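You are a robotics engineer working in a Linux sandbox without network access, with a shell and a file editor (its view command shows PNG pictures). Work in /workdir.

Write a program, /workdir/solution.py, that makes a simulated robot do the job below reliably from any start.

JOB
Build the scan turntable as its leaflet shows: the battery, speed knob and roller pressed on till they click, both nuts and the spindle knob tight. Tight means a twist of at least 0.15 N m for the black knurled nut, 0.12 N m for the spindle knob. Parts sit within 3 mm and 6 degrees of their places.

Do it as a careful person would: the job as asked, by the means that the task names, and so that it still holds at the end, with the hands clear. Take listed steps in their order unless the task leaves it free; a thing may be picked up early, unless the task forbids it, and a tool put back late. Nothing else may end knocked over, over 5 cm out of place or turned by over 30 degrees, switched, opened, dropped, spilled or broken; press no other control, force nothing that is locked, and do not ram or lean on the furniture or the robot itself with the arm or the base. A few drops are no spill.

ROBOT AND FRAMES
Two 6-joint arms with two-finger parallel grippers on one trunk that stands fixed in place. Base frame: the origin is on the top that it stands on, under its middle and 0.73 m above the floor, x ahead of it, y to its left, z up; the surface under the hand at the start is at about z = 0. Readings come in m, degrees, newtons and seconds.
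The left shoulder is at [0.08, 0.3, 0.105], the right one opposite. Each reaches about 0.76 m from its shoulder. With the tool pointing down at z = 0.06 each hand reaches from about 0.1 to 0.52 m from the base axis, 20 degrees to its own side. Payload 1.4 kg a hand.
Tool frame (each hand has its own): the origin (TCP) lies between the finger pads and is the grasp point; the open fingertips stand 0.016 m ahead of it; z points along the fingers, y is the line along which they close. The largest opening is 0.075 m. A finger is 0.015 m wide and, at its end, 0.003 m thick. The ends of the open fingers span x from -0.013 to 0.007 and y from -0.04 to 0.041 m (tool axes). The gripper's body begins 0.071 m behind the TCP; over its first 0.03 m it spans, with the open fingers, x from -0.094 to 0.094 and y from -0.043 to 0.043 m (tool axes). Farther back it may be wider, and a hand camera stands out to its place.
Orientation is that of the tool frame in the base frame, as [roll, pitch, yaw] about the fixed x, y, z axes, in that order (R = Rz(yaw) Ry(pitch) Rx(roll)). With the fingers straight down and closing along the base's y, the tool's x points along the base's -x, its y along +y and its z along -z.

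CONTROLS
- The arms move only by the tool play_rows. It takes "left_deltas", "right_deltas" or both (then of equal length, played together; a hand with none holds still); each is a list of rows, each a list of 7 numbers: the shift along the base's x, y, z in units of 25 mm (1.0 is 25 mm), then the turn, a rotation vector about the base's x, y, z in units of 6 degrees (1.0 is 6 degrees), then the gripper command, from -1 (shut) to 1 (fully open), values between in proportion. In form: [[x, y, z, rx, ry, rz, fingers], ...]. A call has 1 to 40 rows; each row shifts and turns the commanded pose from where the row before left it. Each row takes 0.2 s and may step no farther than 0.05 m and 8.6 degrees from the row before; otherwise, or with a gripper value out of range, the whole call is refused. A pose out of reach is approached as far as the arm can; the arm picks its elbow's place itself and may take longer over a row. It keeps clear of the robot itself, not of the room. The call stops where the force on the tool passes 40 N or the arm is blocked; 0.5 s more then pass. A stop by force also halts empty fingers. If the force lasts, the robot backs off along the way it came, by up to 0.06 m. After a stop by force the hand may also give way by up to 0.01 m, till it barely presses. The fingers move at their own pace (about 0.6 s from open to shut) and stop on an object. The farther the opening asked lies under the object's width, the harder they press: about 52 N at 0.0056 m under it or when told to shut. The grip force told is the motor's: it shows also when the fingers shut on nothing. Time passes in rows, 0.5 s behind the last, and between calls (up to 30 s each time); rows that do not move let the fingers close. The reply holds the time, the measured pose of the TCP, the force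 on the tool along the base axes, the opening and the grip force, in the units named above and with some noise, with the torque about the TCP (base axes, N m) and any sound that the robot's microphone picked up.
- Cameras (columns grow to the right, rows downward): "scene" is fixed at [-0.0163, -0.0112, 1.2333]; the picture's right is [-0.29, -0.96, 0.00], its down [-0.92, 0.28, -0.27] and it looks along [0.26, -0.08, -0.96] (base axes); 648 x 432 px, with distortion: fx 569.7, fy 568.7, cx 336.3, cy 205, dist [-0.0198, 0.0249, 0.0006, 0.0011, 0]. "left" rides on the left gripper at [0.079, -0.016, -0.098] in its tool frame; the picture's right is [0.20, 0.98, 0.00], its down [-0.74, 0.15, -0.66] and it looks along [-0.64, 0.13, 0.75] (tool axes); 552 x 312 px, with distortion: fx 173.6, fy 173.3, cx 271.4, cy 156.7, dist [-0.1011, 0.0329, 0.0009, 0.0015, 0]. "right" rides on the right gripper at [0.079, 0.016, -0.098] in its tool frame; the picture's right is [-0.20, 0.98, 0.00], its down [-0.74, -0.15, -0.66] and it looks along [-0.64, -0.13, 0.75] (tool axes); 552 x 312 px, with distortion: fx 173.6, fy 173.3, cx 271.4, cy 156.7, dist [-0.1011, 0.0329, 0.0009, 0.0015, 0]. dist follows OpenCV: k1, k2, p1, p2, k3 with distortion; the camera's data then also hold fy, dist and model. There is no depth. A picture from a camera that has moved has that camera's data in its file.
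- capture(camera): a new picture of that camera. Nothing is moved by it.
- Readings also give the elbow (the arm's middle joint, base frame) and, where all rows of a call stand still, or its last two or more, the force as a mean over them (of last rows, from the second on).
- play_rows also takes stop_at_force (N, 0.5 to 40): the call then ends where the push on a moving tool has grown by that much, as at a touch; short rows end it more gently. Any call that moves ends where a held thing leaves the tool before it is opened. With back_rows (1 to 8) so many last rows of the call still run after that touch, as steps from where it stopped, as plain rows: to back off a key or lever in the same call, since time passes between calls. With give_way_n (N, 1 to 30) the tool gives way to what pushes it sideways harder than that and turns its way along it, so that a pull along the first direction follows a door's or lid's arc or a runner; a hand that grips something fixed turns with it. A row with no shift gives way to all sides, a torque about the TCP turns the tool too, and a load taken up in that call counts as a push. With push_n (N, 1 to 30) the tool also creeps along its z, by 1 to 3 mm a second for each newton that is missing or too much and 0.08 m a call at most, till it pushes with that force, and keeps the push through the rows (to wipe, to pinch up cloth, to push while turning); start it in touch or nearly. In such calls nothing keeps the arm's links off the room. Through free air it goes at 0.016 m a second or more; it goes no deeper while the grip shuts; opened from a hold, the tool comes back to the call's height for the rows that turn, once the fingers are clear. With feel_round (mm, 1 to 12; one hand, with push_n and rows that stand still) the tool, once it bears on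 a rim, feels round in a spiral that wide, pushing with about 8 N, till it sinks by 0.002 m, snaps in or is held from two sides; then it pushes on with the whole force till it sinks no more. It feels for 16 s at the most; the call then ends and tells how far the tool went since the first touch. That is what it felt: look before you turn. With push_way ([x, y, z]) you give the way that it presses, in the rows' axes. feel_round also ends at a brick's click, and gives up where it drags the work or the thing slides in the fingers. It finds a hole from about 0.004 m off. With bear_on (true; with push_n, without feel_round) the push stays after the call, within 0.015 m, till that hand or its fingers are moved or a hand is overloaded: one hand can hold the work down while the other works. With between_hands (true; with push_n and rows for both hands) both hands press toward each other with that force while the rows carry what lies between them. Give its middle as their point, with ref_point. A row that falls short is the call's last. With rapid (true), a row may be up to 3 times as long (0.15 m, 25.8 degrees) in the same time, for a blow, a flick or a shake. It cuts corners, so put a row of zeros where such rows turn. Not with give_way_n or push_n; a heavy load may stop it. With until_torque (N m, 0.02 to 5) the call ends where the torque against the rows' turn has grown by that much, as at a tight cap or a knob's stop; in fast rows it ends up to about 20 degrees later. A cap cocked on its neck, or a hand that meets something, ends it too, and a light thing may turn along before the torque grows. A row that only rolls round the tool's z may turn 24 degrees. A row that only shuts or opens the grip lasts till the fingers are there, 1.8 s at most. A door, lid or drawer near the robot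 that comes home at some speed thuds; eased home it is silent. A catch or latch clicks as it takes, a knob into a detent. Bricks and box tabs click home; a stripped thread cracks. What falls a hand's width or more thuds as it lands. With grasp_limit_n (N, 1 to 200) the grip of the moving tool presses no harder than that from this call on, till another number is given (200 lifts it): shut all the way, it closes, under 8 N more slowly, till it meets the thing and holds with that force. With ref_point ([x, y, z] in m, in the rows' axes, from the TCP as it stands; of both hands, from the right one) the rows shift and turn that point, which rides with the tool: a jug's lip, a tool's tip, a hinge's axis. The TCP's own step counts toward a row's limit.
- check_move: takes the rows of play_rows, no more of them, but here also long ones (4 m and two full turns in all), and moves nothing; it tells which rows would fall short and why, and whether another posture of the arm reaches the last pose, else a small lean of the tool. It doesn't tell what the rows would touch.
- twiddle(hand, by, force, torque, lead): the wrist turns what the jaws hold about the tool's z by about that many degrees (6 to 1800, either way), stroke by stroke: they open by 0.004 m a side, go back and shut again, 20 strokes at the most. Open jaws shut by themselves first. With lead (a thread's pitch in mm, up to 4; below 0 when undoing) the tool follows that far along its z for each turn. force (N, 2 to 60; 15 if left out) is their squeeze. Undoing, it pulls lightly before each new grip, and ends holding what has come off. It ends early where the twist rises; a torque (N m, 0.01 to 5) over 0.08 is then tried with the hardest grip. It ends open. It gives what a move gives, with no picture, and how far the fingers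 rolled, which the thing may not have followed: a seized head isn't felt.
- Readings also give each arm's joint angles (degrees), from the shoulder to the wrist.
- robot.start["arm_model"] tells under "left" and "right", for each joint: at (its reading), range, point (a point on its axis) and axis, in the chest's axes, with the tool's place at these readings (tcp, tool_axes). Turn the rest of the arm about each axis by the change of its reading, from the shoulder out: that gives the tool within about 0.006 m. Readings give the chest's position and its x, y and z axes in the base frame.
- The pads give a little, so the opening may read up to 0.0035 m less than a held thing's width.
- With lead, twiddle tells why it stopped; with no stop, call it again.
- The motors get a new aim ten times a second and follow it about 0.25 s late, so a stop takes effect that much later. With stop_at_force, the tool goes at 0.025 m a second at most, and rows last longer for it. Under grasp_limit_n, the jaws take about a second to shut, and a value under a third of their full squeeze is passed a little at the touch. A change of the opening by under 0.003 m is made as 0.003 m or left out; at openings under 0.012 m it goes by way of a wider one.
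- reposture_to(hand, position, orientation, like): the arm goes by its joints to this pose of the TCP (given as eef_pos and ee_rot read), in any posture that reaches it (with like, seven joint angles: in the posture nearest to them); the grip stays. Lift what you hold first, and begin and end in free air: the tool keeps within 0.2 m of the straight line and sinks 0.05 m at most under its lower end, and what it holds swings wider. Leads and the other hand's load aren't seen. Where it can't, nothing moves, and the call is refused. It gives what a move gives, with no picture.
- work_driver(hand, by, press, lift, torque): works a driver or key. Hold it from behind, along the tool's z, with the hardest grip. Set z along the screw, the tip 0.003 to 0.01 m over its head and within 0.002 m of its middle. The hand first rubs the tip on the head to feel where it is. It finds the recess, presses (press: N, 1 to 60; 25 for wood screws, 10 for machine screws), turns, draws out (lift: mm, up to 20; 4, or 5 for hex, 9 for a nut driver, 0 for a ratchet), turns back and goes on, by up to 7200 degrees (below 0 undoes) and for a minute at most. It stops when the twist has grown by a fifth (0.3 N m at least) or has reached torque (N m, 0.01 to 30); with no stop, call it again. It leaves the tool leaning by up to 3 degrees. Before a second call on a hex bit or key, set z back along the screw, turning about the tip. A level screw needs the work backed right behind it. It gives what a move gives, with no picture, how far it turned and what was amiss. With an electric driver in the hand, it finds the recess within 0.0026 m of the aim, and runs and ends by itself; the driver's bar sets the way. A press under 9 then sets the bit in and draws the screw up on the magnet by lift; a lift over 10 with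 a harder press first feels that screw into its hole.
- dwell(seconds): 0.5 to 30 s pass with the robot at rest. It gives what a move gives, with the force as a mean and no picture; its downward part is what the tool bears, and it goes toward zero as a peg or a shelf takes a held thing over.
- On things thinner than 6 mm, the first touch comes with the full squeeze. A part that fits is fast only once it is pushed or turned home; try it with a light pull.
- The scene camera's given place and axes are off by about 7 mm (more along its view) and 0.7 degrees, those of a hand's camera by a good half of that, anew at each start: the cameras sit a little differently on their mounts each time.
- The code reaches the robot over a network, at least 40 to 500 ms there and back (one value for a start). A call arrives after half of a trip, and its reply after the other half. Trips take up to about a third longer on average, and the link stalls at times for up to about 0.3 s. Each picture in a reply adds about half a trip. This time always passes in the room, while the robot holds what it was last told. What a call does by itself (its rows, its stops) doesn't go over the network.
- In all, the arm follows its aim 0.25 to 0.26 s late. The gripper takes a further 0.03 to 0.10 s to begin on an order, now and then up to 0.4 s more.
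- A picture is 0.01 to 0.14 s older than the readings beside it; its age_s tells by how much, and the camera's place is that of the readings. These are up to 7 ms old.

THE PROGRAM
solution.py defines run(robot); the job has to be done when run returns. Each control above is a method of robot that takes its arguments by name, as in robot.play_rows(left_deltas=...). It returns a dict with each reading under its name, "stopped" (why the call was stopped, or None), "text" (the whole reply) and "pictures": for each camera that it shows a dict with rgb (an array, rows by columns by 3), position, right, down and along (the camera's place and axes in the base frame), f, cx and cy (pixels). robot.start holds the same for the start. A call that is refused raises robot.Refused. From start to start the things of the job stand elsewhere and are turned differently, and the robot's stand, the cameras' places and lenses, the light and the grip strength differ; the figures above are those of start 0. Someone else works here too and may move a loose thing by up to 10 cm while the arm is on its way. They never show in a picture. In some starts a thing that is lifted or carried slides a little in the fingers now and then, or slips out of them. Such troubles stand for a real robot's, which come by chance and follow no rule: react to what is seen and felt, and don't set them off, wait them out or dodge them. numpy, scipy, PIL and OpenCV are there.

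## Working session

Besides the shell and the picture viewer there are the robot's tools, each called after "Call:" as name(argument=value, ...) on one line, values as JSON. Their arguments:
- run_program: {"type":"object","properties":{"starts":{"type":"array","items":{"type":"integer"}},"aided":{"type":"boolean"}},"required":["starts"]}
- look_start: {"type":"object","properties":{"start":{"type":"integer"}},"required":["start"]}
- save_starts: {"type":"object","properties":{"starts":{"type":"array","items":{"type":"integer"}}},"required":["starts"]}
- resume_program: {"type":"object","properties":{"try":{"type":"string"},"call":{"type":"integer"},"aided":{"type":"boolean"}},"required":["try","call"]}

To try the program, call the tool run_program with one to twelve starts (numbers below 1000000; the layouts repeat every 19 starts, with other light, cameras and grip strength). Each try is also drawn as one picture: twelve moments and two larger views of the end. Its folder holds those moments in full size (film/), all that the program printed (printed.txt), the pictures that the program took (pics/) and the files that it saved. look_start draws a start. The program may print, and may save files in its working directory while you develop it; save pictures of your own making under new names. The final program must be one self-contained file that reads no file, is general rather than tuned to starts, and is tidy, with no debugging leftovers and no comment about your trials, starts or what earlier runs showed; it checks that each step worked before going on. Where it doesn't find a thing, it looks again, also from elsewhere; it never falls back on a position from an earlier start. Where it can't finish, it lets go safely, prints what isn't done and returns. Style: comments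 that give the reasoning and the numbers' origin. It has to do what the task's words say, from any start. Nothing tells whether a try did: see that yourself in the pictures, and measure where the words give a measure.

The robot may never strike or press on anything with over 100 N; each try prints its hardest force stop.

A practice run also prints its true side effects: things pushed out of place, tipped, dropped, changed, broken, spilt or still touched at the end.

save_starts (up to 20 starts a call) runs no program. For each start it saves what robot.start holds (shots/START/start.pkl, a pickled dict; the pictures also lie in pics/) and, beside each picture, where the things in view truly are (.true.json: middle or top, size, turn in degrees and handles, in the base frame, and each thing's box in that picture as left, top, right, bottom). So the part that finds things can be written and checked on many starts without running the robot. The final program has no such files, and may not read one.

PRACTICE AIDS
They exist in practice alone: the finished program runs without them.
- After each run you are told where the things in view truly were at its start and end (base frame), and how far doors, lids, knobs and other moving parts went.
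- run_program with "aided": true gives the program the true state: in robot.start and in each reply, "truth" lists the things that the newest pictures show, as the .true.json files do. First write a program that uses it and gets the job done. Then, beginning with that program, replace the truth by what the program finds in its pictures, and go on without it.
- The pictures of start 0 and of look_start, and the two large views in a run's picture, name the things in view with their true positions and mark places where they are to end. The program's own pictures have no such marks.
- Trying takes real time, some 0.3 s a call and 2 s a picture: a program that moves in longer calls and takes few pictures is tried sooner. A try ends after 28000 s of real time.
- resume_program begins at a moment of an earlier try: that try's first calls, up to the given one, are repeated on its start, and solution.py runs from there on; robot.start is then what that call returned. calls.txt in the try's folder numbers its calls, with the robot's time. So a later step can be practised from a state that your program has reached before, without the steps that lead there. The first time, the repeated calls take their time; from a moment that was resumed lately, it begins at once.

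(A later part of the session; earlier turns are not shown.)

```bash
cd /workdir/dev; cat src/d_view.py src/e_scan.py src/h_table.py
```

```text
# ---------------------------------------------------------------------------
# Pictures, and fitting a shape's edges to one.
# ---------------------------------------------------------------------------

def sample(image, pixels):
    """Interpolated values of an image at an array of (column, row)."""
    grid = pixels.reshape(-1, pixels.shape[-2], 2).astype(np.float32)
    out = cv2.remap(image, grid, None, cv2.INTER_CUBIC, borderMode=cv2.BORDER_REPLICATE)
    return out.reshape(pixels.shape[:-1] + image.shape[2:])


class View:
    """A picture with its camera.  `pose` is the best guess of where the camera truly was, and
    `blind` marks the pixels in which the robot is in the way."""

    def __init__(self, picture):
        self.rgb = np.asarray(picture['rgb'], np.float32)
        left, _, right = np.linalg.svd(np.array([picture[k] for k in ('right', 'down', 'along')], float).T)
        self.told = self.pose = pose(picture['position'], left @ right)
        self.focus = np.array([picture['f'], picture.get('fy', picture['f'])])
        self.centre = np.array([picture['cx'], picture['cy']])
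        self.dist = np.array(picture.get('dist', np.zeros(5)), float)
        self.size = np.array(self.rgb.shape[1::-1])
        self.blind = np.zeros(self.rgb.shape[:2], np.uint8)
        self.arm = self.joints = None  # Of a hand's camera.

    @property
    def eye(self):
        return self.pose[:3, 3]

    def to_pixels(self, local):
        """Pixels of points in the camera's frame (OpenCV's lens model)."""
        x, y = (local[..., i] / np.maximum(local[..., 2], MM) for i in (0, 1))
        k1, k2, p1, p2, k3 = self.dist
        r2 = np.minimum(x * x + y * y, 4)  # Beyond the picture's corners the polynomial means nothing.
        gain = 1 + r2 * (k1 + r2 * (k2 + r2 * k3))
        bent = [x * gain + 2 * p1 * x * y + p2 * (r2 + 2 * x * x), y * gain + p1 * (r2 + 2 * y * y) + 2 * p2 * x * y]
        return np.stack(bent, -1) * self.focus + self.centre

    def project(self, points):
        return self.to_pixels((points - self.eye) @ self.pose[:3, :3])

    def on_plane(self, pixels, z=0.0):
        """Where the pixels' sight lines meet a level plane (far away, if they don't)."""
        pixels = np.asarray(pixels, float)
        matrix = np.array([[self.focus[0], 0, self.centre[0]], [0, self.focus[1], self.centre[1]], [0, 0, 1]])
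        flat = cv2.undistortPointsIter(pixels.reshape(-1, 1, 2), matrix, self.dist, None, None, (3, 20, 1e-6))
        rays = np.c_[flat[:, 0], np.ones(len(flat))] @ self.pose[:3, :3].T
        points = self.eye + rays * ((z - self.eye[2]) / np.minimum(rays[:, 2:], -1e-3))
        return points.reshape(pixels.shape[:-1] + (3,))

    def shows(self, pixels, border=3):
        inside = ((pixels >= border) & (pixels < self.size - 1 - border)).all(-1)
        whole = np.clip(pixels + 0.5, 0, self.size - 1).astype(int)
        return inside & (self.blind[whole[..., 1], whole[..., 0]] == 0)

    def blank(self, points, margin):
        """Marks the convex hull of these points, widened by `margin` pixels, as blind."""
        local = (points - self.eye) @ self.pose[:3, :3]
        pixels = self.to_pixels(local[local[:, 2] > 10 * MM])
        if len(pixels) > 2:
            hull = cv2.convexHull(np.clip(pixels, -5000, 5000).round().astype(np.int32))
            cv2.fillConvexPoly(self.blind, hull, 1)
            cv2.polylines(self.blind, [hull], True, 1, 2 * margin)

    def edge_marks(self, shape, place, others=()):
        """The shape's edge points that show here: world points, their pixels, the edges' normals
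        in the picture (pointing outward where the edge has a sign), and the signs."""
        rows = Thing(shape, place).edges(self.eye)
        points, ways = rows[:, :3], rows[:, 3:6]
        pixels = self.project(points)
        seen = self.shows(pixels)
        for other in others:
            seen[seen] = ~other.hides(points[seen], self.eye)
        points, pixels, ways = points[seen], pixels[seen], ways[seen]
        along = unit(self.project(points + 0.1 * MM * ways) - pixels)
        return points, pixels, along[:, ::-1] * [-1, 1], rows[seen, 6]

    def edge_profiles(self, pixels, normals, signs, reach):
        """Strength of the colour step across each mark, at offsets of up to `reach` pixels, and
        the local brightness, against which a step is weighed."""
        offsets = np.arange(-reach - 1, reach + 1.1, 0.5)
        line = pixels[:, None] + offsets[:, None] * normals[:, None]
        along = (normals[:, ::-1] * [-1, 1])[:, None]
        colours = sum(sample(self.rgb, line + k * along) for k in (-1, 0, 1)) / 3
        step = (colours[:, 4:] - colours[:, :-4]) / 2
        strength = np.where(signs[:, None] == 0, np.sqrt((step * step).mean(2)),
                            np.maximum(signs[:, None] * step.mean(2), 0))
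        return offsets[2:-2], strength, colours[:, 2:-2].mean(2) + 40

    def nearest_edges(self, pixels, normals, signs, reach):
        """For each mark the offset of the likeliest edge, and a weight from 0 to 1 for its clarity."""
        offsets, strength, level = self.edge_profiles(pixels, normals, signs, reach)
        before, here, after = strength[:, :-2], strength[:, 1:-1], strength[:, 2:]
        contrast = np.where((here >= before) & (here > after), here / level[:, 1:-1], 0)
        best = np.argmax(np.sqrt(contrast) * np.exp(-(offsets[1:-1] / reach) ** 2), 1)
        before, here, after, contrast = (a[np.arange(len(best)), best] for a in (before, here, after, contrast))
        vertex = 0.5 * (before - after) / np.minimum(before - 2 * here + after, -1e-6)
        # The grain of the pictures alone gives contrasts of about 0.015.
        return offsets[best + 1] + 0.5 * np.clip(vertex, -1, 1), np.clip((contrast - 0.015) / 0.05, 0, 1)

    def pixel_rates(self, points, normals):
        """Pixels that each mark moves along its normal for a metre of shift in x, y and z."""
        moved = self.project(points + 0.01 * MM * np.eye(3)[:, None]) - self.project(points)
        return (moved * normals).sum(2).T / (0.01 * MM)


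class Fit:
    """Pose of a shape as one view shows it.  `doubt` is the covariance of the guess (of a step
    about the shape's origin).  Gives `pose`, `info` (inverse covariance from the picture alone),
    `count` (edge points in view) and `match` (the share of them that lie on an edge)."""

    def __init__(self, view, shape, guess, doubt, others=(), reaches=(4, 3, 2, 2), start=None):
        self.pose, self.doubt = guess if start is None else start, doubt
        self.info, self.count, self.match = np.zeros((6, 6)), 0, 0.0
        prior = np.linalg.inv(doubt)
        for reach in reaches:
            points, pixels, normals, signs = view.edge_marks(shape, self.pose, others)
            self.count = len(points)
            if self.count < 10:
                self.match = 0.0
                return
            offsets, clarity = view.nearest_edges(pixels, normals, signs, reach)
            rates = view.pixel_rates(points, normals)
            rates = np.c_[rates, np.cross(points - self.pose[:3, 3], rates)]
            # Neighbouring marks share their errors: all together count like 60 of 0.35 pixels each.
            worth = clarity * np.where(signs == 0, 0.6, 1) / (0.35 ** 2 * max(2, self.count / 60))
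            away, step = gap(self.pose, guess), np.zeros(6)
            for scale in reach * np.array([1, 0.5, 0.33, 0.25, 0.25]):
                weights = worth / (1 + ((offsets - rates @ step) / scale) ** 2)
                self.info = rates.T @ (weights[:, None] * rates)
                step = np.linalg.solve(self.info + prior, rates.T @ (weights * offsets) - prior @ away)
            self.pose = nudged(self.pose, step)
            self.match = np.mean(np.minimum(2 * clarity, 1) * (np.abs(offsets - rates @ step) < 0.9))
        self.doubt = np.linalg.inv(self.info + prior)


def edge_scores(view, shape, guess, places, others=(), blur=1.0):
    """How well the shape's edges lie on the picture's, for each of a stack of poses near a guess."""
    points, _, normals, signs = view.edge_marks(shape, guess, others)
    if len(points) < 10:
        return np.zeros(len(places))
    soft = np.log(cv2.GaussianBlur(view.rgb, (0, 0), blur) + 40)
    slopes = [cv2.Sobel(soft, -1, 1 - k, k) * (view.blind == 0)[..., None].astype(np.float32) / 8 for k in (0, 1)]
    keep = slice(None, None, 1 + len(points) // 400)
    points, normals, signs = carry(inverse(guess), points[keep]), normals[keep].astype(np.float32), signs[keep]
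    scores = []
    for batch in np.array_split(places, 1 + len(places) // 500):
        pixels = view.project(carry(batch, points)).astype(np.float32)
        step = sum(cv2.remap(slopes[k], pixels, None, cv2.INTER_LINEAR) * normals[:, k, None] for k in (0, 1))
        value = np.where(signs == 0, 0.6 * np.sqrt((step * step).mean(2)), signs * step.mean(2))
        scores.append(np.clip(value * (1 + blur) / 0.12, -0.5, 1).mean(1))
    return np.concatenate(scores)


def search_fit(view, shape, guess, doubt, others=()):
    """A Fit from a guess that may be many pixels off: poses are drawn at random from the doubt,
    and then again more narrowly around the best of them."""
    draw = lambda count: RANDOM.multivariate_normal(np.zeros(6), doubt, count)
    rough = view.project(nudged(guess, draw(50))[:, :3, 3]).std(0).max()
    steps, width = 1.2 * draw(int(np.clip(12 * rough ** 2, 300, 5000))), min(0.5, 3 / rough)
    for blur, kept in (1.8, 24), (1.4, 12), (1.0, 3):
        steps = steps[np.argsort(-edge_scores(view, shape, guess, nudged(guess, steps), others, blur))[:kept]]
        if kept > 3:
            steps, width = np.vstack([steps, steps.repeat(40, 0) + width * draw(40 * kept)]), width * 0.6
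    return max((Fit(view, shape, guess, doubt, others, start=nudged(guess, step)) for step in steps),
               key=lambda fit: fit.match)


# ---------------------------------------------------------------------------
# Finding things: each kind is drawn into the picture, to see where it explains the colours.
# ---------------------------------------------------------------------------

# A tone is log brightness, log red over green, and log blue over green, all counted from the
# mat's, so that exposure and colour cast drop out.  These are the measured tones of upper faces.
TONES = {'white': (0.5, 0.31, 0.1), 'chrome': (0.2, 0.3, 0.1), 'metal': (0.05, 0.28, 0.11), 'grey': (-0.25, 0.28, 0.17),
         'dark': (-0.6, 0.24, 0.12), 'black': (-0.75, 0.23, 0.13), 'hole': (-1, 0.25, 0.12),
         'blue': (-0.22, -0.05, 0.62), 'green': (-0.25, -0.38, -0.28), 'print': (0.15, 0.08, -0.05),
         'yellow': (-0.05, 0.5, -1.1), 'orange': (-0.15, 0.98, -0.41), 'copper': (-0.1, 0.75, -0.25),
         'red': (-0.38, 1.41, 0.23), 'wood': (0.05, 0.57, -0.25), 'mirror': (0.28, 0.14, 0.07)}
SHADE = np.array([-0.4, -0.1, -0.05])  # What a side face differs by.
TONE_WEIGHTS = np.float32([1, 2.5, 2.5])  # Brightness varies 2.5 times as much as hue does.


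def grown(mask, pixels):
    return cv2.dilate(mask.astype(np.uint8), cv2.getStructuringElement(cv2.MORPH_ELLIPSE, (2 * pixels + 1,) * 2)) > 0


class Sighting(Thing):
    """`gain` is how much of the picture's difference from bare mat the thing explains;
    `quality`, up to 1, how fully it does so, and how clear of other things it stands.  `worth`
    is how far it is believed, and `doubt` the covariance of its pose once its edges were fitted."""

    def __init__(self, shape, place, gain=0.0, quality=0.5):
        super().__init__(shape, place)
        self.gain, self.quality, self.worth, self.doubt = gain, quality, quality, None


class Scan:
    """The tones of a view, but for the pixels that the `known` convex pieces cover."""
    BORDER = 4

    def __init__(self, view, known=()):
        self.view = view = copy.copy(view)
        view.blind = view.blind.copy()
        for piece in known:
            view.blank(piece, 1)
        self.open = (view.blind == 0).astype(np.float32)
        tones = np.log(view.rgb + 12) @ np.float32([[1 / 3, 1, 0], [1 / 3, -1, -1], [1 / 3, 0, 1]])
        green = (tones[..., 1] < -0.15) & (np.abs(tones[..., 2] + 0.13) < 0.15)
        self.tones = tones - np.median(tones[green], 0) if green.any() else tones
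        # Shadows only darken the mat; glare brightens it and washes out its colour.
        light, red, blue = cv2.split(cv2.GaussianBlur(self.tones, (0, 0), 0.8))
        self.mat = self.open * ((np.abs(blue) < 0.11) & (red > -0.17) & (light > -0.7)
                                & (red < np.interp(light, [-0.7, 0, 0.4], [0.06, 0.11, 0.23])))
        pure = self.open * ~grown(self.mat == 0, 1)
        self.backdrop = (cv2.GaussianBlur(self.tones * pure[..., None], (0, 0), 6)
                         / (cv2.GaussianBlur(pure, (0, 0), 6)[..., None] + 0.01))
        self.excess = (self.tones - self.backdrop) * TONE_WEIGHTS * self.open[..., None]

    def draw(self, shape, place):
        """A patch with the thing's tones times their cover, the cover, and the patch's corner."""
        faces = []
        for solid, piece in zip(shape.solids, Thing(shape, place).pieces):
            # Of a ball, or of a solid that does not stand level, most of what shows faces up.
            level, tone = abs(place[2, 2]) > 0.9 and not isinstance(solid, Ball), np.array(TONES[solid.colour])
            top = [(piece[piece[:, 2] > piece[:, 2].max() - MM], tone)]
            faces.append([(piece, tone + SHADE * level)] + top * int(level))
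        faces = sum(sorted(faces, key=lambda solid: -length(solid[0][0].mean(0) - self.view.eye)), [])
        faces += [(carry(place, points), TONES[colour]) for points, colour in shape.patches if place[2, 2] > 0.9]
        pixels = self.view.project(np.vstack([points for points, _ in faces]))
        low = np.floor(pixels.min(0)).astype(int) - self.BORDER
        size = np.minimum(np.ceil(pixels.max(0)).astype(int) + self.BORDER + 1 - low, self.view.size)
        fine = 3 if size.max() < 50 else 1
        patch = np.zeros((*size[::-1] * fine, 4), np.float32)
        outlines = np.split(((pixels - low + 0.5) * fine).astype(np.int32), np.cumsum([len(points) for points, _ in faces]))
        for outline, (_, tone) in zip(outlines, faces):
            cv2.fillConvexPoly(patch, cv2.convexHull(outline), (*tone, 1))
        patch = cv2.GaussianBlur(cv2.resize(patch, size, interpolation=cv2.INTER_AREA), (0, 0), 0.7)
        return patch[..., :3], patch[..., 3], low

    @staticmethod
    def window(image, low, high):
        """Part of an image; it is zero beyond the image's edges."""
        return cv2.warpAffine(image, np.float32([[1, 0, -low[0]], [0, 1, -low[1]]]), high - low, flags=cv2.INTER_NEAREST)

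    def is_bare(self, thing, share=0.65):
        """Whether the picture shows the mat where this thing would be."""
        _, cover, low = self.draw(thing.shape, thing.pose)
        return (self.window(self.mat, low, low + cover.shape[::-1]) * cover).sum() > share * cover.sum()
< truncated lines 253-284 >
...                  if seen.quality > least - 0.2 and wanted(seen.pose[:3, 3]):
                            found += self.match(shape, seen.pose, 3)
        return [seen for seen in found if seen.quality > least]

    def strangers(self, things):
        """Blocks over the patches that are neither mat, nor the yellow line, nor one of these things.
        Larger patches than the platter's are floor or wall."""
        labels = ndimage.label(ndimage.binary_opening((self.open > self.mat) & (self.tones[..., 2] > -0.4), np.ones((3, 3))))[0]
        for thing in things:
            pixels = np.clip(self.view.project(np.vstack(thing.pieces)), 0, self.view.size - 1).astype(int)
            labels[np.isin(labels, labels[pixels[:, 1], pixels[:, 0]])] = 0
        patches = [np.argwhere(labels == label)[:, ::-1] for label in np.unique(labels)[1:]]
        return [self.view.on_plane(pixels, 10 * MM) + 15 * MM * UP for pixels in patches if 20 < len(pixels) < 4000]


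def overlap(a, b):
    """Whether two things on the table would take up the same room."""
    ends = [np.vstack(thing.pieces)[:, :2].astype(np.float32) / MM for thing in (a, b)]
    return cv2.intersectConvexConvex(*map(cv2.convexHull, ends))[0] > 20


def likeliest(sightings):
    """The best sightings that can all be true at once."""
    kept = []
    for seen in sorted(sightings, key=lambda seen: -seen.gain * seen.quality):
        if not any(overlap(seen, other) for other in kept):
            kept.append(seen)
    return kept


# ---------------------------------------------------------------------------
# What is known of the table.
# ---------------------------------------------------------------------------

MAST = Shape([Cylinder(radius, 0, top, 'dark') for radius, top in ((54, 15), (40, 70), (26, 150))], pitch=9)
LEAFLET = Shape([Box((306, 433), 0, 3, 'white', sign=-1)], pitch=6)
LEANING = pose(0 * UP, about(1, -59 * DEG)) @ pose([0.153, 0, 0])  # A leaflet, from the middle of its foot.
SMALL_PARTS = [kind for kind in KINDS if kind.radius < 0.017]  # From above they look much alike.
SURE = 1.0  # A sighting is worth more than this once a hand's camera has made out its edges.


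def find_base(scan, shape):
    """The pose of the base (of this shape, with what is fitted to it), if the view shows it.  Only its
    rings and pins tell one end from the other: 0.76 or more of the edges match, against under 0.5."""
    ahead = lambda p: (p[..., 0] > 0.1) & (p[..., 0] < 0.65) & (np.abs(p[..., 1]) < 0.55)
    doubt = spread([4 * MM, 4 * MM, 8 * MM], [0.7 * DEG, 0.7 * DEG, 4 * DEG])
    fits = [search_fit(scan.view, shape, seen.pose @ standing(0, 0, half), doubt) for half in (0, np.pi)
            for seen in likeliest(scan.search(BASE, standing(0, 0, np.arange(0, 180, 10) * DEG), ahead, 128, 0.25))[:3]]
    best = max(fits, key=lambda fit: fit.match, default=None)
    note('find_base', fits=[(f.match, f.pose) for f in fits])  # DEV
    return levelled(best.pose) if best and best.match > 0.55 else None


def find_leaflets(view, base):
    """The room that the leaflets take, in strips: ours stands behind the base, the neighbour's to its left."""
    strips, guess = [], standing(base[0, 3] + 0.14, base[1, 3])
    for doubt in spread([0.03, 0.05, MM], [0.1 * DEG, DEG, 2 * DEG]), spread([4 * MM, 0.04, MM], [0.1 * DEG, DEG, DEG]):
        fit = max((search_fit(view, LEAFLET, guess @ LEANING, doubt) for _ in range(3)), key=lambda f: f.match)
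        # One that is not made out is given more room.
        place, spare = (fit.pose, 6) if fit.match > 0.5 else (guess @ LEANING, 30)
        strips += [carry(place, block((x, x + 10), (-216 - spare, 216 + spare), (-3, spare))) for x in range(-153, 153, 10)]
        guess = place @ inverse(LEANING) @ pose([0, 0.67, 0])
    return strips


def find_rack(scan, base):
    """The wooden rack's outline, as a flat piece; it is 15 mm thick."""
    rows, columns = np.nonzero(ndimage.binary_opening(length((scan.tones - TONES['wood']) * TONE_WEIGHTS) < 0.55, iterations=2))
    points = scan.view.on_plane(np.c_[columns, rows], 15 * MM) if len(rows) else np.zeros((0, 3))
    points = points[(np.abs(points[:, 0] - 0.35) < 0.3) & (np.abs(points[:, 1] - base[1, 3]) < 0.45)]
    if len(points) < 100:
        return []
    points = points[length(points - np.median(points, 0)) < 0.11]
    corners = cv2.boxPoints(cv2.minAreaRect(points[:, :2].astype(np.float32)))
    return [np.array([[*corner, z] for corner in corners for z in (0, 15 * MM)])]


class Table:
    """The base's pose, what is fitted to it (in its frame), the loose things, and what stands fixed."""

    def __init__(self, arms):
        self.arms, self.base = arms, None
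        self.fitted, self.loose = [Thing(BASE, np.eye(4))], []
        self.fixtures, self.rack, self.clutter = MAST.pieces, [], []
        self.overview = None  # The scan of the scene camera's last picture.
        self.mistakes = []    # Sightings that a closer look did not bear out.

    @property
    def build(self):
        return Thing(Assembly(self.fitted), self.base)

    def chart(self, view):
        """Finds the fixtures in a picture of the scene camera.  The wall is where the mat ends."""
        self.fixtures = MAST.pieces + find_leaflets(view, self.base)
        scan = self.scan(view)
        wall = view.on_plane(np.argwhere(ndimage.binary_opening(scan.mat, iterations=4))[::20, ::-1])[:, 0].max()
        self.fixtures.append(block((max(wall, self.base[0, 3] + 0.25) / MM, 900), (-900, 900), (0, 600)))
        self.rack = find_rack(scan, self.base)

    def scan(self, view, with_build=False):
        """A scan in which the robot and the fixtures are left out, and mostly the build too."""
        robot = [piece for arm in self.arms for piece in arm.pieces(arm is not view.arm)]
        return Scan(view, self.fixtures + self.rack + robot + ([] if with_build else self.build.pieces))

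    def terrain(self, arm, extra=()):
        """All that is in this arm's way, with the other arm as a column where it is parked.  Beyond
        our share of the table the neighbour's things are not told apart."""
        y = 300 if arm.side == 'right' else -300
        others = [block((10, 110), (y - 50, y + 50), (0, 450)), block((150, 700), (self.base[1, 3] / MM + 560, 900), (0, 90))]
        things = [piece for thing in [self.build] + self.loose for piece in thing.pieces]
        return Terrain(self.fixtures + self.rack + self.clutter + things + others + list(extra))

    def is_ours(self, points):
        return (points[..., 0] > 0.02) & (points[..., 0] < 0.72) & (np.abs(points[..., 1] - self.base[1, 3]) < 0.56)

    def needed(self, kind):
        return sum(step.kind is kind for step in STEPS) - sum(thing.shape is kind for thing in self.fitted)

    def parts(self, kind):
        """The loose things that are taken for the parts of this kind."""
        alike = [thing for thing in self.loose if thing.shape is kind and thing.worth > 0.2]
        return sorted(alike, key=lambda thing: -thing.worth)[:self.needed(kind)]

    def foreign(self, place):
        """A malus for what lies beyond the yellow line, 0.35 m left of the base, among the neighbour's things."""
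        return 2 * np.clip(place[1, 3] - self.base[1, 3] - 0.38, 0, 0.1)

    def take_in(self, scan, wanted):
        """Where `wanted` holds, forgets the things that are gone and searches by colour for the kinds
        that are not yet accounted for.  Gives the new sightings."""
        self.loose = [thing for thing in self.loose if not (wanted(thing.pose[:3, 3]) and scan.is_bare(thing))]
        kinds = [kind for kind in KINDS if sum(part.worth > SURE for part in self.parts(kind)) < self.needed(kind)]
        new = []
        for seen in likeliest([seen for kind in kinds for seen in scan.search(kind, kind.upright, wanted)]):
            mistaken = sum(old.shape is seen.shape and overlap(old, seen) for old in self.mistakes)
            seen.worth = max(0.01, seen.quality - 0.3 * mistaken - self.foreign(seen.pose))
            rivals = [thing for thing in self.loose if overlap(thing, seen)]
            if all(thing.worth < seen.worth for thing in rivals) and not overlap(seen, Thing(BASE, self.base)):
                self.loose = [thing for thing in self.loose if thing not in rivals] + [seen]
                new.append(seen)
        return new

    def take_stock(self, view):
        """Brings all that is loose up to date from a picture of the scene camera."""
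        self.overview = self.scan(view)
        self.take_in(self.overview, self.is_ours)
        self.clutter = [piece for piece in self.overview.strangers(self.loose) if self.is_ours(piece.mean(0))]
        note('stock', cam=view.pose, loose=[(t.shape, t.pose, t.worth) for t in self.loose], clutter=[c.mean(0) for c in self.clutter])  # DEV

    def identify(self, scan, thing):
        """Tells by its edges and colours in a hand's picture what a thing is, and just where.  The right
        kind has 0.6 to 0.95 of its edges matched."""
        view, others, options = scan.view, self.around(thing), []
        if len(view.edge_marks(thing.shape, thing.pose, others)[0]) < 0.5 * len(thing.edges(view.eye)):
            return
        for kind in SMALL_PARTS if thing.shape in SMALL_PARTS else [thing.shape]:
            doubt = spread(np.array([5, 5, 1.5]) * MM, np.array([0.3, 0.3, 0.01 if kind.period == 15 else 9]) * DEG)
            guess = levelled(thing.pose) if thing.pose[2, 3] < 7 * MM else thing.pose
            # Prints and shadows have edges too, so the place that the colours suggest is tried as well.
            fits = [search_fit(view, kind, guess, doubt, others)]
            fits += [Fit(view, kind, guess, doubt, others, start=seen.pose) for seen in scan.match(kind, guess, 12)]
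            for fit in fits:
                colour = max([-0.5] + [seen.quality for seen in scan.match(kind, fit.pose, 2)])
                options.append((fit.match + colour + 0.1 * (kind is thing.shape), kind, fit))
        score, kind, fit = max(options, key=lambda option: option[0])
        note('ident', was=thing.shape, worth=thing.worth, kind=kind, score=score, match=fit.match, pose=fit.pose, guess=thing.pose, cam=view.pose, tool=view.arm.tool, w=view.arm.opening)  # DEV
        if min(fit.match, score - 0.15) - self.foreign(fit.pose) > 0.58:
            thing.shape, thing.pose, thing.doubt = kind, fit.pose, fit.doubt
            thing.worth = SURE + fit.match - self.foreign(fit.pose)
            self.loose = [other for other in self.loose if other is thing or not overlap(other, thing)]
            self.clutter = [piece for piece in self.clutter if length(piece.mean(0) - fit.pose[:3, 3]) > kind.radius + 0.02]
        else:
            thing.worth = 0.0
            self.mistakes.append(copy.copy(thing))

    def examine(self, view, centre):
        """Brings the things around a point up to date from a hand's picture: colours propose, edges confirm."""
        scan = self.scan(view)
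        wanted = lambda points: (length(points[..., :2] - centre[:2]) < 0.12) & self.is_ours(points)
        for thing in [thing for thing in self.loose if wanted(thing.pose[:3, 3])]:
            self.identify(scan, thing)
        for thing in self.take_in(scan, wanted):
            self.identify(scan, thing)

    def hiding_places(self, kind):
        """Where to look for a part: at what may be one, at all else that has not been made out, then all over the table."""
        odd = [piece.mean(0) for piece in self.clutter] + [t.pose[:3, 3] for t in self.loose if t.worth < SURE]
        grid = [np.array([x, self.base[1, 3] + y, 0]) for x in (0.08, 0.22, 0.36, 0.5) for y in np.arange(-0.45, 0.5, 0.15)]
        places = []
        for place in [part.pose[:3, 3] for part in self.parts(kind)] + sorted(odd, key=lambda p: self.foreign(pose(p))) + grid:
            if all(length(place - other) > 0.06 for other in places):
                places.append(place * [1, 1, 0])
        return places

    def bare_spots(self, terrain, kind, near):
        """Spots between the robot and the leaflet where a part can stand well clear of all else, nearest first."""
        spots = [np.array([x, y, 0]) for x in np.arange(0.18, 0.47, 0.035) for y in np.arange(-0.42, 0.3, 0.035)]
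        spots = [spot for spot in spots if spot[1] < self.base[1, 3] + 0.3 and terrain.is_bare(spot, kind.radius + 0.018)
                 and all(length((spot - arm.link.points[0])[:2]) > 0.17 for arm in self.arms)
                 and self.overview.is_bare(Thing(kind, pose(spot)), 0.9)]
        return sorted(spots, key=lambda spot: length(spot - near))

    def around(self, part):
        """The things that may hide some of a part."""
        return [self.build] + [other for other in self.loose if other is not part
                               and length(other.pose[:3, 3] - part.pose[:3, 3]) < other.shape.radius + 0.1]

    def host(self, step):
        return next(thing for thing in self.fitted if thing.shape is (step.host or BASE))

    def place(self, step, turn=0.0):
        """Pose of the step's part in the base's frame, once it is fitted."""
        return levelled(self.host(step).pose @ standing(*step.at, turn), step.seat)

    def sight_base(self, view, step, part):
        """The base's pose as this view shows it, with `part` in front; brings the step's host up to date.
        This pose shares the calibration's errors with all else in the view, so they drop out."""
        build = self.build
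        away = self.base[:3, 3] - view.eye
        fit = Fit(view, build.shape, self.base, spread(1.5 * MM, 0.4 * DEG, arm=away), [part])
        if fit.count < 100:  # So little of it tells nothing.
            return self.base
        if fit.match < 0.6:  # The base may have been pushed.
            doubt = spread(1 * MM, 0.3 * DEG, arm=away) + spread([6 * MM, 6 * MM, 0], [0, 0, 3 * DEG])
            fit = max(fit, search_fit(view, build.shape, self.base, doubt, [part]), key=lambda f: f.match)
        note('base', cam=view.pose, tool=view.arm.tool, w=view.arm.opening, pose=fit.pose, match=fit.match, count=fit.count, fitted=[(t.shape, t.pose) for t in self.fitted], part=(part.shape, part.pose))  # DEV
        if fit.match < (0.35 if length(gap(fit.pose, self.base)[:3]) < 5 * MM else 0.65):
            raise Setback('the base is not where it was')
        self.base = levelled(fit.pose)
        if step.host:
            # A host has some play in its seat, and the platter may turn.
            host = self.host(step)
            others = [part] + [Thing(t.shape, fit.pose @ t.pose) for t in self.fitted if t is not host]
            doubt = spread([0.4 * MM, 0.4 * MM, 0.2 * MM], [0.1 * DEG, 0.1 * DEG, (4 if step.host is PLATTER else 1) * DEG])
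            seen = Fit(view, host.shape, fit.pose @ host.pose, doubt, others)
            if seen.match > 0.45:
                host.pose = levelled(inverse(fit.pose) @ seen.pose, host.pose[2, 3])
        return fit.pose
```

```bash
cd /workdir/dev; sed -n 78,120p src/e_scan.py; cat src/e_kin.py
```

```text
        return cv2.warpAffine(image, np.float32([[1, 0, -low[0]], [0, 1, -low[1]]]), high - low, flags=cv2.INTER_NEAREST)

    def is_bare(self, thing, share=0.65):
        """Whether the picture shows the mat where this thing would be."""
        _, cover, low = self.draw(thing.shape, thing.pose)
        return (self.window(self.mat, low, low + cover.shape[::-1]) * cover).sum() > share * cover.sum()

    def match(self, shape, place, reach, count=1):
        """The best sightings of a thing within `reach` pixels of this place."""
        tones, cover, low = self.draw(shape, place)
        high = low + cover.shape[::-1]
        excess, visible, mat = (self.window(image, low - reach, high + reach) for image in (self.excess, self.open, self.mat))
        expected = (tones - cover[..., None] * self.window(self.backdrop, low, high).mean((0, 1))) * TONE_WEIGHTS
        power, body = (expected * expected).sum(2), cover > 0.1
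        rim = grown(body, 3) & ~grown(body, 1)
        total = lambda image, kernel: cv2.matchTemplate(image, kernel.astype(np.float32), cv2.TM_CCORR)
        gain = 2 * total(excess, expected) - total(visible, power)
        quality = (gain / np.maximum(total((excess * excess).sum(2), body), 0.6 * power.sum() + 1e-3)
                   * np.minimum(1, total(mat, rim) / np.maximum(0.85 * total(visible, rim), 0.5 * rim.sum() + 1)))
        score = np.maximum(gain, 0) * quality
        rows, columns = np.nonzero(score == cv2.dilate(score, np.ones((7, 7))))
        best = np.argsort(-quality[rows, columns])[:count]
        middle = carry(place, shape.middle[None])
        moved = self.view.on_plane(self.view.project(middle) + np.c_[columns[best], rows[best]] - reach, middle[0, 2])
        return [Sighting(shape, shifted(place, shift), gain[at], quality[at])
                for shift, at in zip(moved - middle, zip(rows[best], columns[best]))]

    def search(self, shape, postures, wanted, tile=64, least=0.45):
        """Sightings of a shape in any of these postures, wherever `wanted` holds for its middle.
        Within a tile of the picture a thing looks much the same, wherever it is."""
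        found = []
        for corner in itertools.product(*(range(0, size, tile) for size in self.view.size)):
            corners = corner + tile * np.array([[0.5, 0.5], [0, 0], [0, 1], [1, 0], [1, 1]])
            spots = self.view.on_plane(corners, carry(postures[0], shape.middle[None])[0, 2])
            if wanted(spots).any() and self.window(self.open - self.mat, *corners[1::3].astype(int)).sum() > 8:
                for posture in postures:
                    for seen in self.match(shape, shifted(posture, spots[0] * [1, 1, 0]), tile // 2 + 2, 3):
                        if seen.quality > least - 0.2 and wanted(seen.pose[:3, 3]):
                            found += self.match(shape, seen.pose, 3)
        return [seen for seen in found if seen.quality > least]

    def strangers(self, things):
        """Blocks over the patches that are neither mat, nor the yellow line, nor one of these things.


# ---------------------------------------------------------------------------
# An arm's geometry.
# ---------------------------------------------------------------------------

JOINTS = [0, 1, 3, 4, 5, 6]  # The readings' third joint is a fixed dummy.
TOOL_DOWN = np.diag([-1.0, 1.0, -1.0])


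class Linkage:
    """Joint angles to tool pose and back.  The arm swings about an upright axis, pitches about
    three parallel ones, and ends in two wrist axes that cross, so there is a closed form."""

    def __init__(self, model, chest):
        self.stand, self.zero = np.eye(4), np.radians(model['at'])[JOINTS]
        self.low, self.high = np.radians(model['range'])[JOINTS].T
        self.points = np.array(model['point'])[JOINTS] + chest
        self.axes = unit(np.array(model['axis'])[JOINTS])
        left, _, right = np.linalg.svd(np.array(model['tool_axes']).T)
        self.tool = pose(np.add(model['tcp'], chest), left @ right)
        # Restate it all for the posture in which the arm points ahead and the tool straight down.
        square = self.zero * [0, 1, 1, 1, 0, 0] + [0, 0, 0, 0, np.pi / 2, 0]
        pointing = self.forward(square)[:3, 2]
        square[3] += np.arctan2(pointing[0], -pointing[2])
        self.tool, self.points, axes = self.frames(square)
        self.zero, self.axes = square, np.round(axes)
        self.points[:, 1] = self.points[0, 1]
        self.points[4] = self.points[5] = [*self.points[5, :2], self.points[4, 2]]

    def amended(self, offsets, stand, longer):
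        """The same arm with offsets in its joints, standing elsewhere, and with its tool shifted."""
        out = copy.copy(self)
        out.zero, out.stand, out.tool = self.zero - offsets, stand, self.tool @ pose(longer)
        return out

    def frames(self, q):
        """The tool's pose, and a point on and the direction of each joint's axis."""
        spins = turn((q - self.zero)[..., None] * self.axes)
        t, points, axes = self.stand, [], []
        for i, (point, axis) in enumerate(zip(self.points, self.axes)):
            t = t @ pose(point - spins[..., i, :, :] @ point, spins[..., i, :, :])
            points.append(carry(t, point[None])[..., 0, :])
            axes.append(t[..., :3, :3] @ axis)
        return t @ self.tool, np.stack(points, -2), np.stack(axes, -2)

    def forward(self, q):
        return self.frames(q)[0]

    def jacobian(self, q, point=None):
        """Step of the tool (about the TCP or a given point) for each joint's turn."""
        tool, points, axes = self.frames(q)
        point = tool[..., None, :3, 3] if point is None else point
        return np.swapaxes(np.concatenate([np.cross(axes, point - points), axes], -1), -1, -2)

    def inverse(self, tool):
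        """Joint angles with the elbow up; not a number where the arm is too short."""
        motion = inverse(self.stand) @ tool @ inverse(self.tool)
        wrist = carry(motion, self.points[4:5])[..., 0, :] - self.points[0] * [1, 1, 0]
        swing = np.arctan2(wrist[..., 1], wrist[..., 0])
        rest = about(2, -swing) @ motion[..., :3, :3]  # = Ry(pitch) Rx(tip) Rz(roll)
        pitch = np.arctan2(rest[..., 0, 2], rest[..., 2, 2])
        tip = -np.arcsin(np.clip(rest[..., 1, 2], -1, 1))
        roll = np.arctan2(rest[..., 1, 0], rest[..., 1, 1])
        # In the arm's plane a point is x - iz, so that a pitch multiplies it by exp(i pitch).
        shoulder, elbow, fist, cross = (p[0] - 1j * p[2] for p in self.points[1:5])
        upper, fore = elbow - shoulder, fist - elbow
        goal = (self.points[0, 0] + length(wrist[..., :2]) - 1j * wrist[..., 2]
                - (cross - fist) * np.exp(1j * pitch) - shoulder)
        cosine = (np.abs(goal) ** 2 - abs(upper) ** 2 - abs(fore) ** 2) / (2 * abs(upper) * abs(fore))
        bend = np.arccos(np.where(np.abs(cosine) < 1, cosine, np.nan)) - np.angle(fore / upper)
        with np.errstate(invalid='ignore'):
            lift = np.angle(goal / (upper + fore * np.exp(1j * bend)))
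        turns = np.stack([swing, lift, bend, pitch - lift - bend, tip, roll], -1)
        return self.zero + turns * self.axes.sum(1)

    def room(self, q):
        """Angle to the nearest end of a joint's range."""
        return np.nan_to_num(np.minimum(q - self.low, self.high - q).min(-1), nan=-1)


# A finger's cross-sections in the tool frame, from its tip back, as measured in the hand camera's
# pictures (mm): z; far and near x; inner and outer y, counted from the gripping face.
FINGER = np.array([[14, -3.5, 6.8, 0, 2.7], [9, -8.6, 7.6, 0.1, 3.2], [-3, -19.3, 7.6, 0.3, 5.2],
                   [-16, -29.1, 8.4, 0.6, 7.2], [-37, -46.8, 9, 1.6, 15.4], [-57, -57, 8.8, 1.8, 23.6],
                   [-87, -62, 9, 2, 26]]) * MM


def finger_corners(side, opening):
    """Corners of the sections of the finger on the -y or +y side."""
    return np.array([[[x, side * (opening / 2 + y), s[0]] for x in s[1:3] for y in s[3:5]] for s in FINGER])


class FingerOutline:
    """The dark fingers' outline as their own camera sees it; it can be fitted like a shape."""

    def __init__(self, opening):
        self.rows = []
        for side in -1, 1:
            corners = finger_corners(side, opening)
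            line = np.vstack([corners[5::-1, 3], corners[:1, 2], corners[:5, 0]])
            self.rows += [line_edge(a, b, side, 2 * MM) for a, b in zip(line, line[1:])]

    def edges(self, eye):
        return np.vstack(self.rows)


def block(*ranges):
    """Corners of a box, from its ranges of x, y and z in mm."""
    return np.array(list(itertools.product(*ranges))) * MM


def hand_pieces(opening):
    """Convex pieces of the gripper, as points in the tool frame."""
    pieces = [block((-94, 14), (-48, 48), (-101, -66)), block((-80, -8), (-36, 36), (-200, -101))]
    for side in (-1, 1):
        corners = finger_corners(side, opening)
        pieces += [corners[i:i + 2].reshape(-1, 3) for i in range(len(corners) - 1)]
    return pieces


def finger_balls(opening):
    """Balls (x, y, z, radius in the tool frame) that fill the fingers, from the tips back."""
    balls = []
    for z in np.array([14.7, 11, 7, 2, -3, -9, -15, -22, -30, -39, -49, -60, -74]) * MM:
        far, near, inner, outer = (np.interp(-z, -FINGER[:, 0], column) for column in FINGER.T[1:])
        radius = max(outer - inner, 2.6 * MM) / 2
        for x in np.linspace(far + radius, near - radius, 5):
            balls += [[x, side * (opening / 2 + inner + radius), z, radius] for side in (-1, 1)]
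    return np.array(balls)


def body_balls(camera):
    """The same for the gripper's body, the wrist, and the camera on its stalk."""
    balls = [[x, y, -84, 19] for x in np.linspace(-76, -4, 5) for y in (-30, -10, 10, 30)]
    balls += [[-44, 0, z, 38] for z in (-125, -160)] + [[x, 0, -108, 13] for x in (25, 45)]
    return np.vstack([np.array(balls) * MM, [*(camera + np.array([4, 0, -5]) * MM), 21 * MM]])


class Terrain:
    """Heights of what stands on the table, for telling how far points are from all of it."""
    CELL = 2 * MM
    CORNER, CELLS = np.array([-0.2, -0.9]), np.array([550, 900])
    RANGES = np.array([0, 1, 2, 3, 4, 6, 8, 11, 14, 18, 23, 29, 36, 46])  # In cells.

    def __init__(self, pieces):
        """Each convex piece counts as solid from its highest point down."""
        heights = np.zeros(self.CELLS, np.float32)
        for piece in sorted(pieces, key=lambda points: points[:, 2].max()):
            cv2.fillConvexPoly(heights, cv2.convexHull(self.cells(piece)[:, ::-1].copy()), float(piece[:, 2].max()))
        layers = [heights]
        for step in np.diff(self.RANGES):
            layers.append(cv2.dilate(layers[-1], cv2.getStructuringElement(cv2.MORPH_ELLIPSE, (2 * step + 1,) * 2)))
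        self.highest = np.stack(layers, -1)  # The highest top within each range.
        self.beside = (np.r_[0, (self.RANGES[1:] + self.RANGES[:-1]) / 2] * self.CELL).astype(np.float32)

    def cells(self, points):
        return np.clip((points[..., :2] - self.CORNER) / self.CELL + 0.5, 0, self.CELLS - 1).astype(np.int32)

    def distance(self, points):
        """Distance of each point from the nearest thing or the table, up to 82 mm."""
        cells = self.cells(points)
        over = np.maximum(points[..., 2:].astype(np.float32) - self.highest[cells[..., 0], cells[..., 1]], 0)
        return np.minimum(np.sqrt((over * over + self.beside ** 2).min(-1)), self.beside[-1])

    def is_bare(self, point, radius):
        """Whether nothing stands within this radius of a point on the table."""
        return self.highest[(*self.cells(point), np.searchsorted(self.beside, min(radius, self.beside[-1])))] == 0
```

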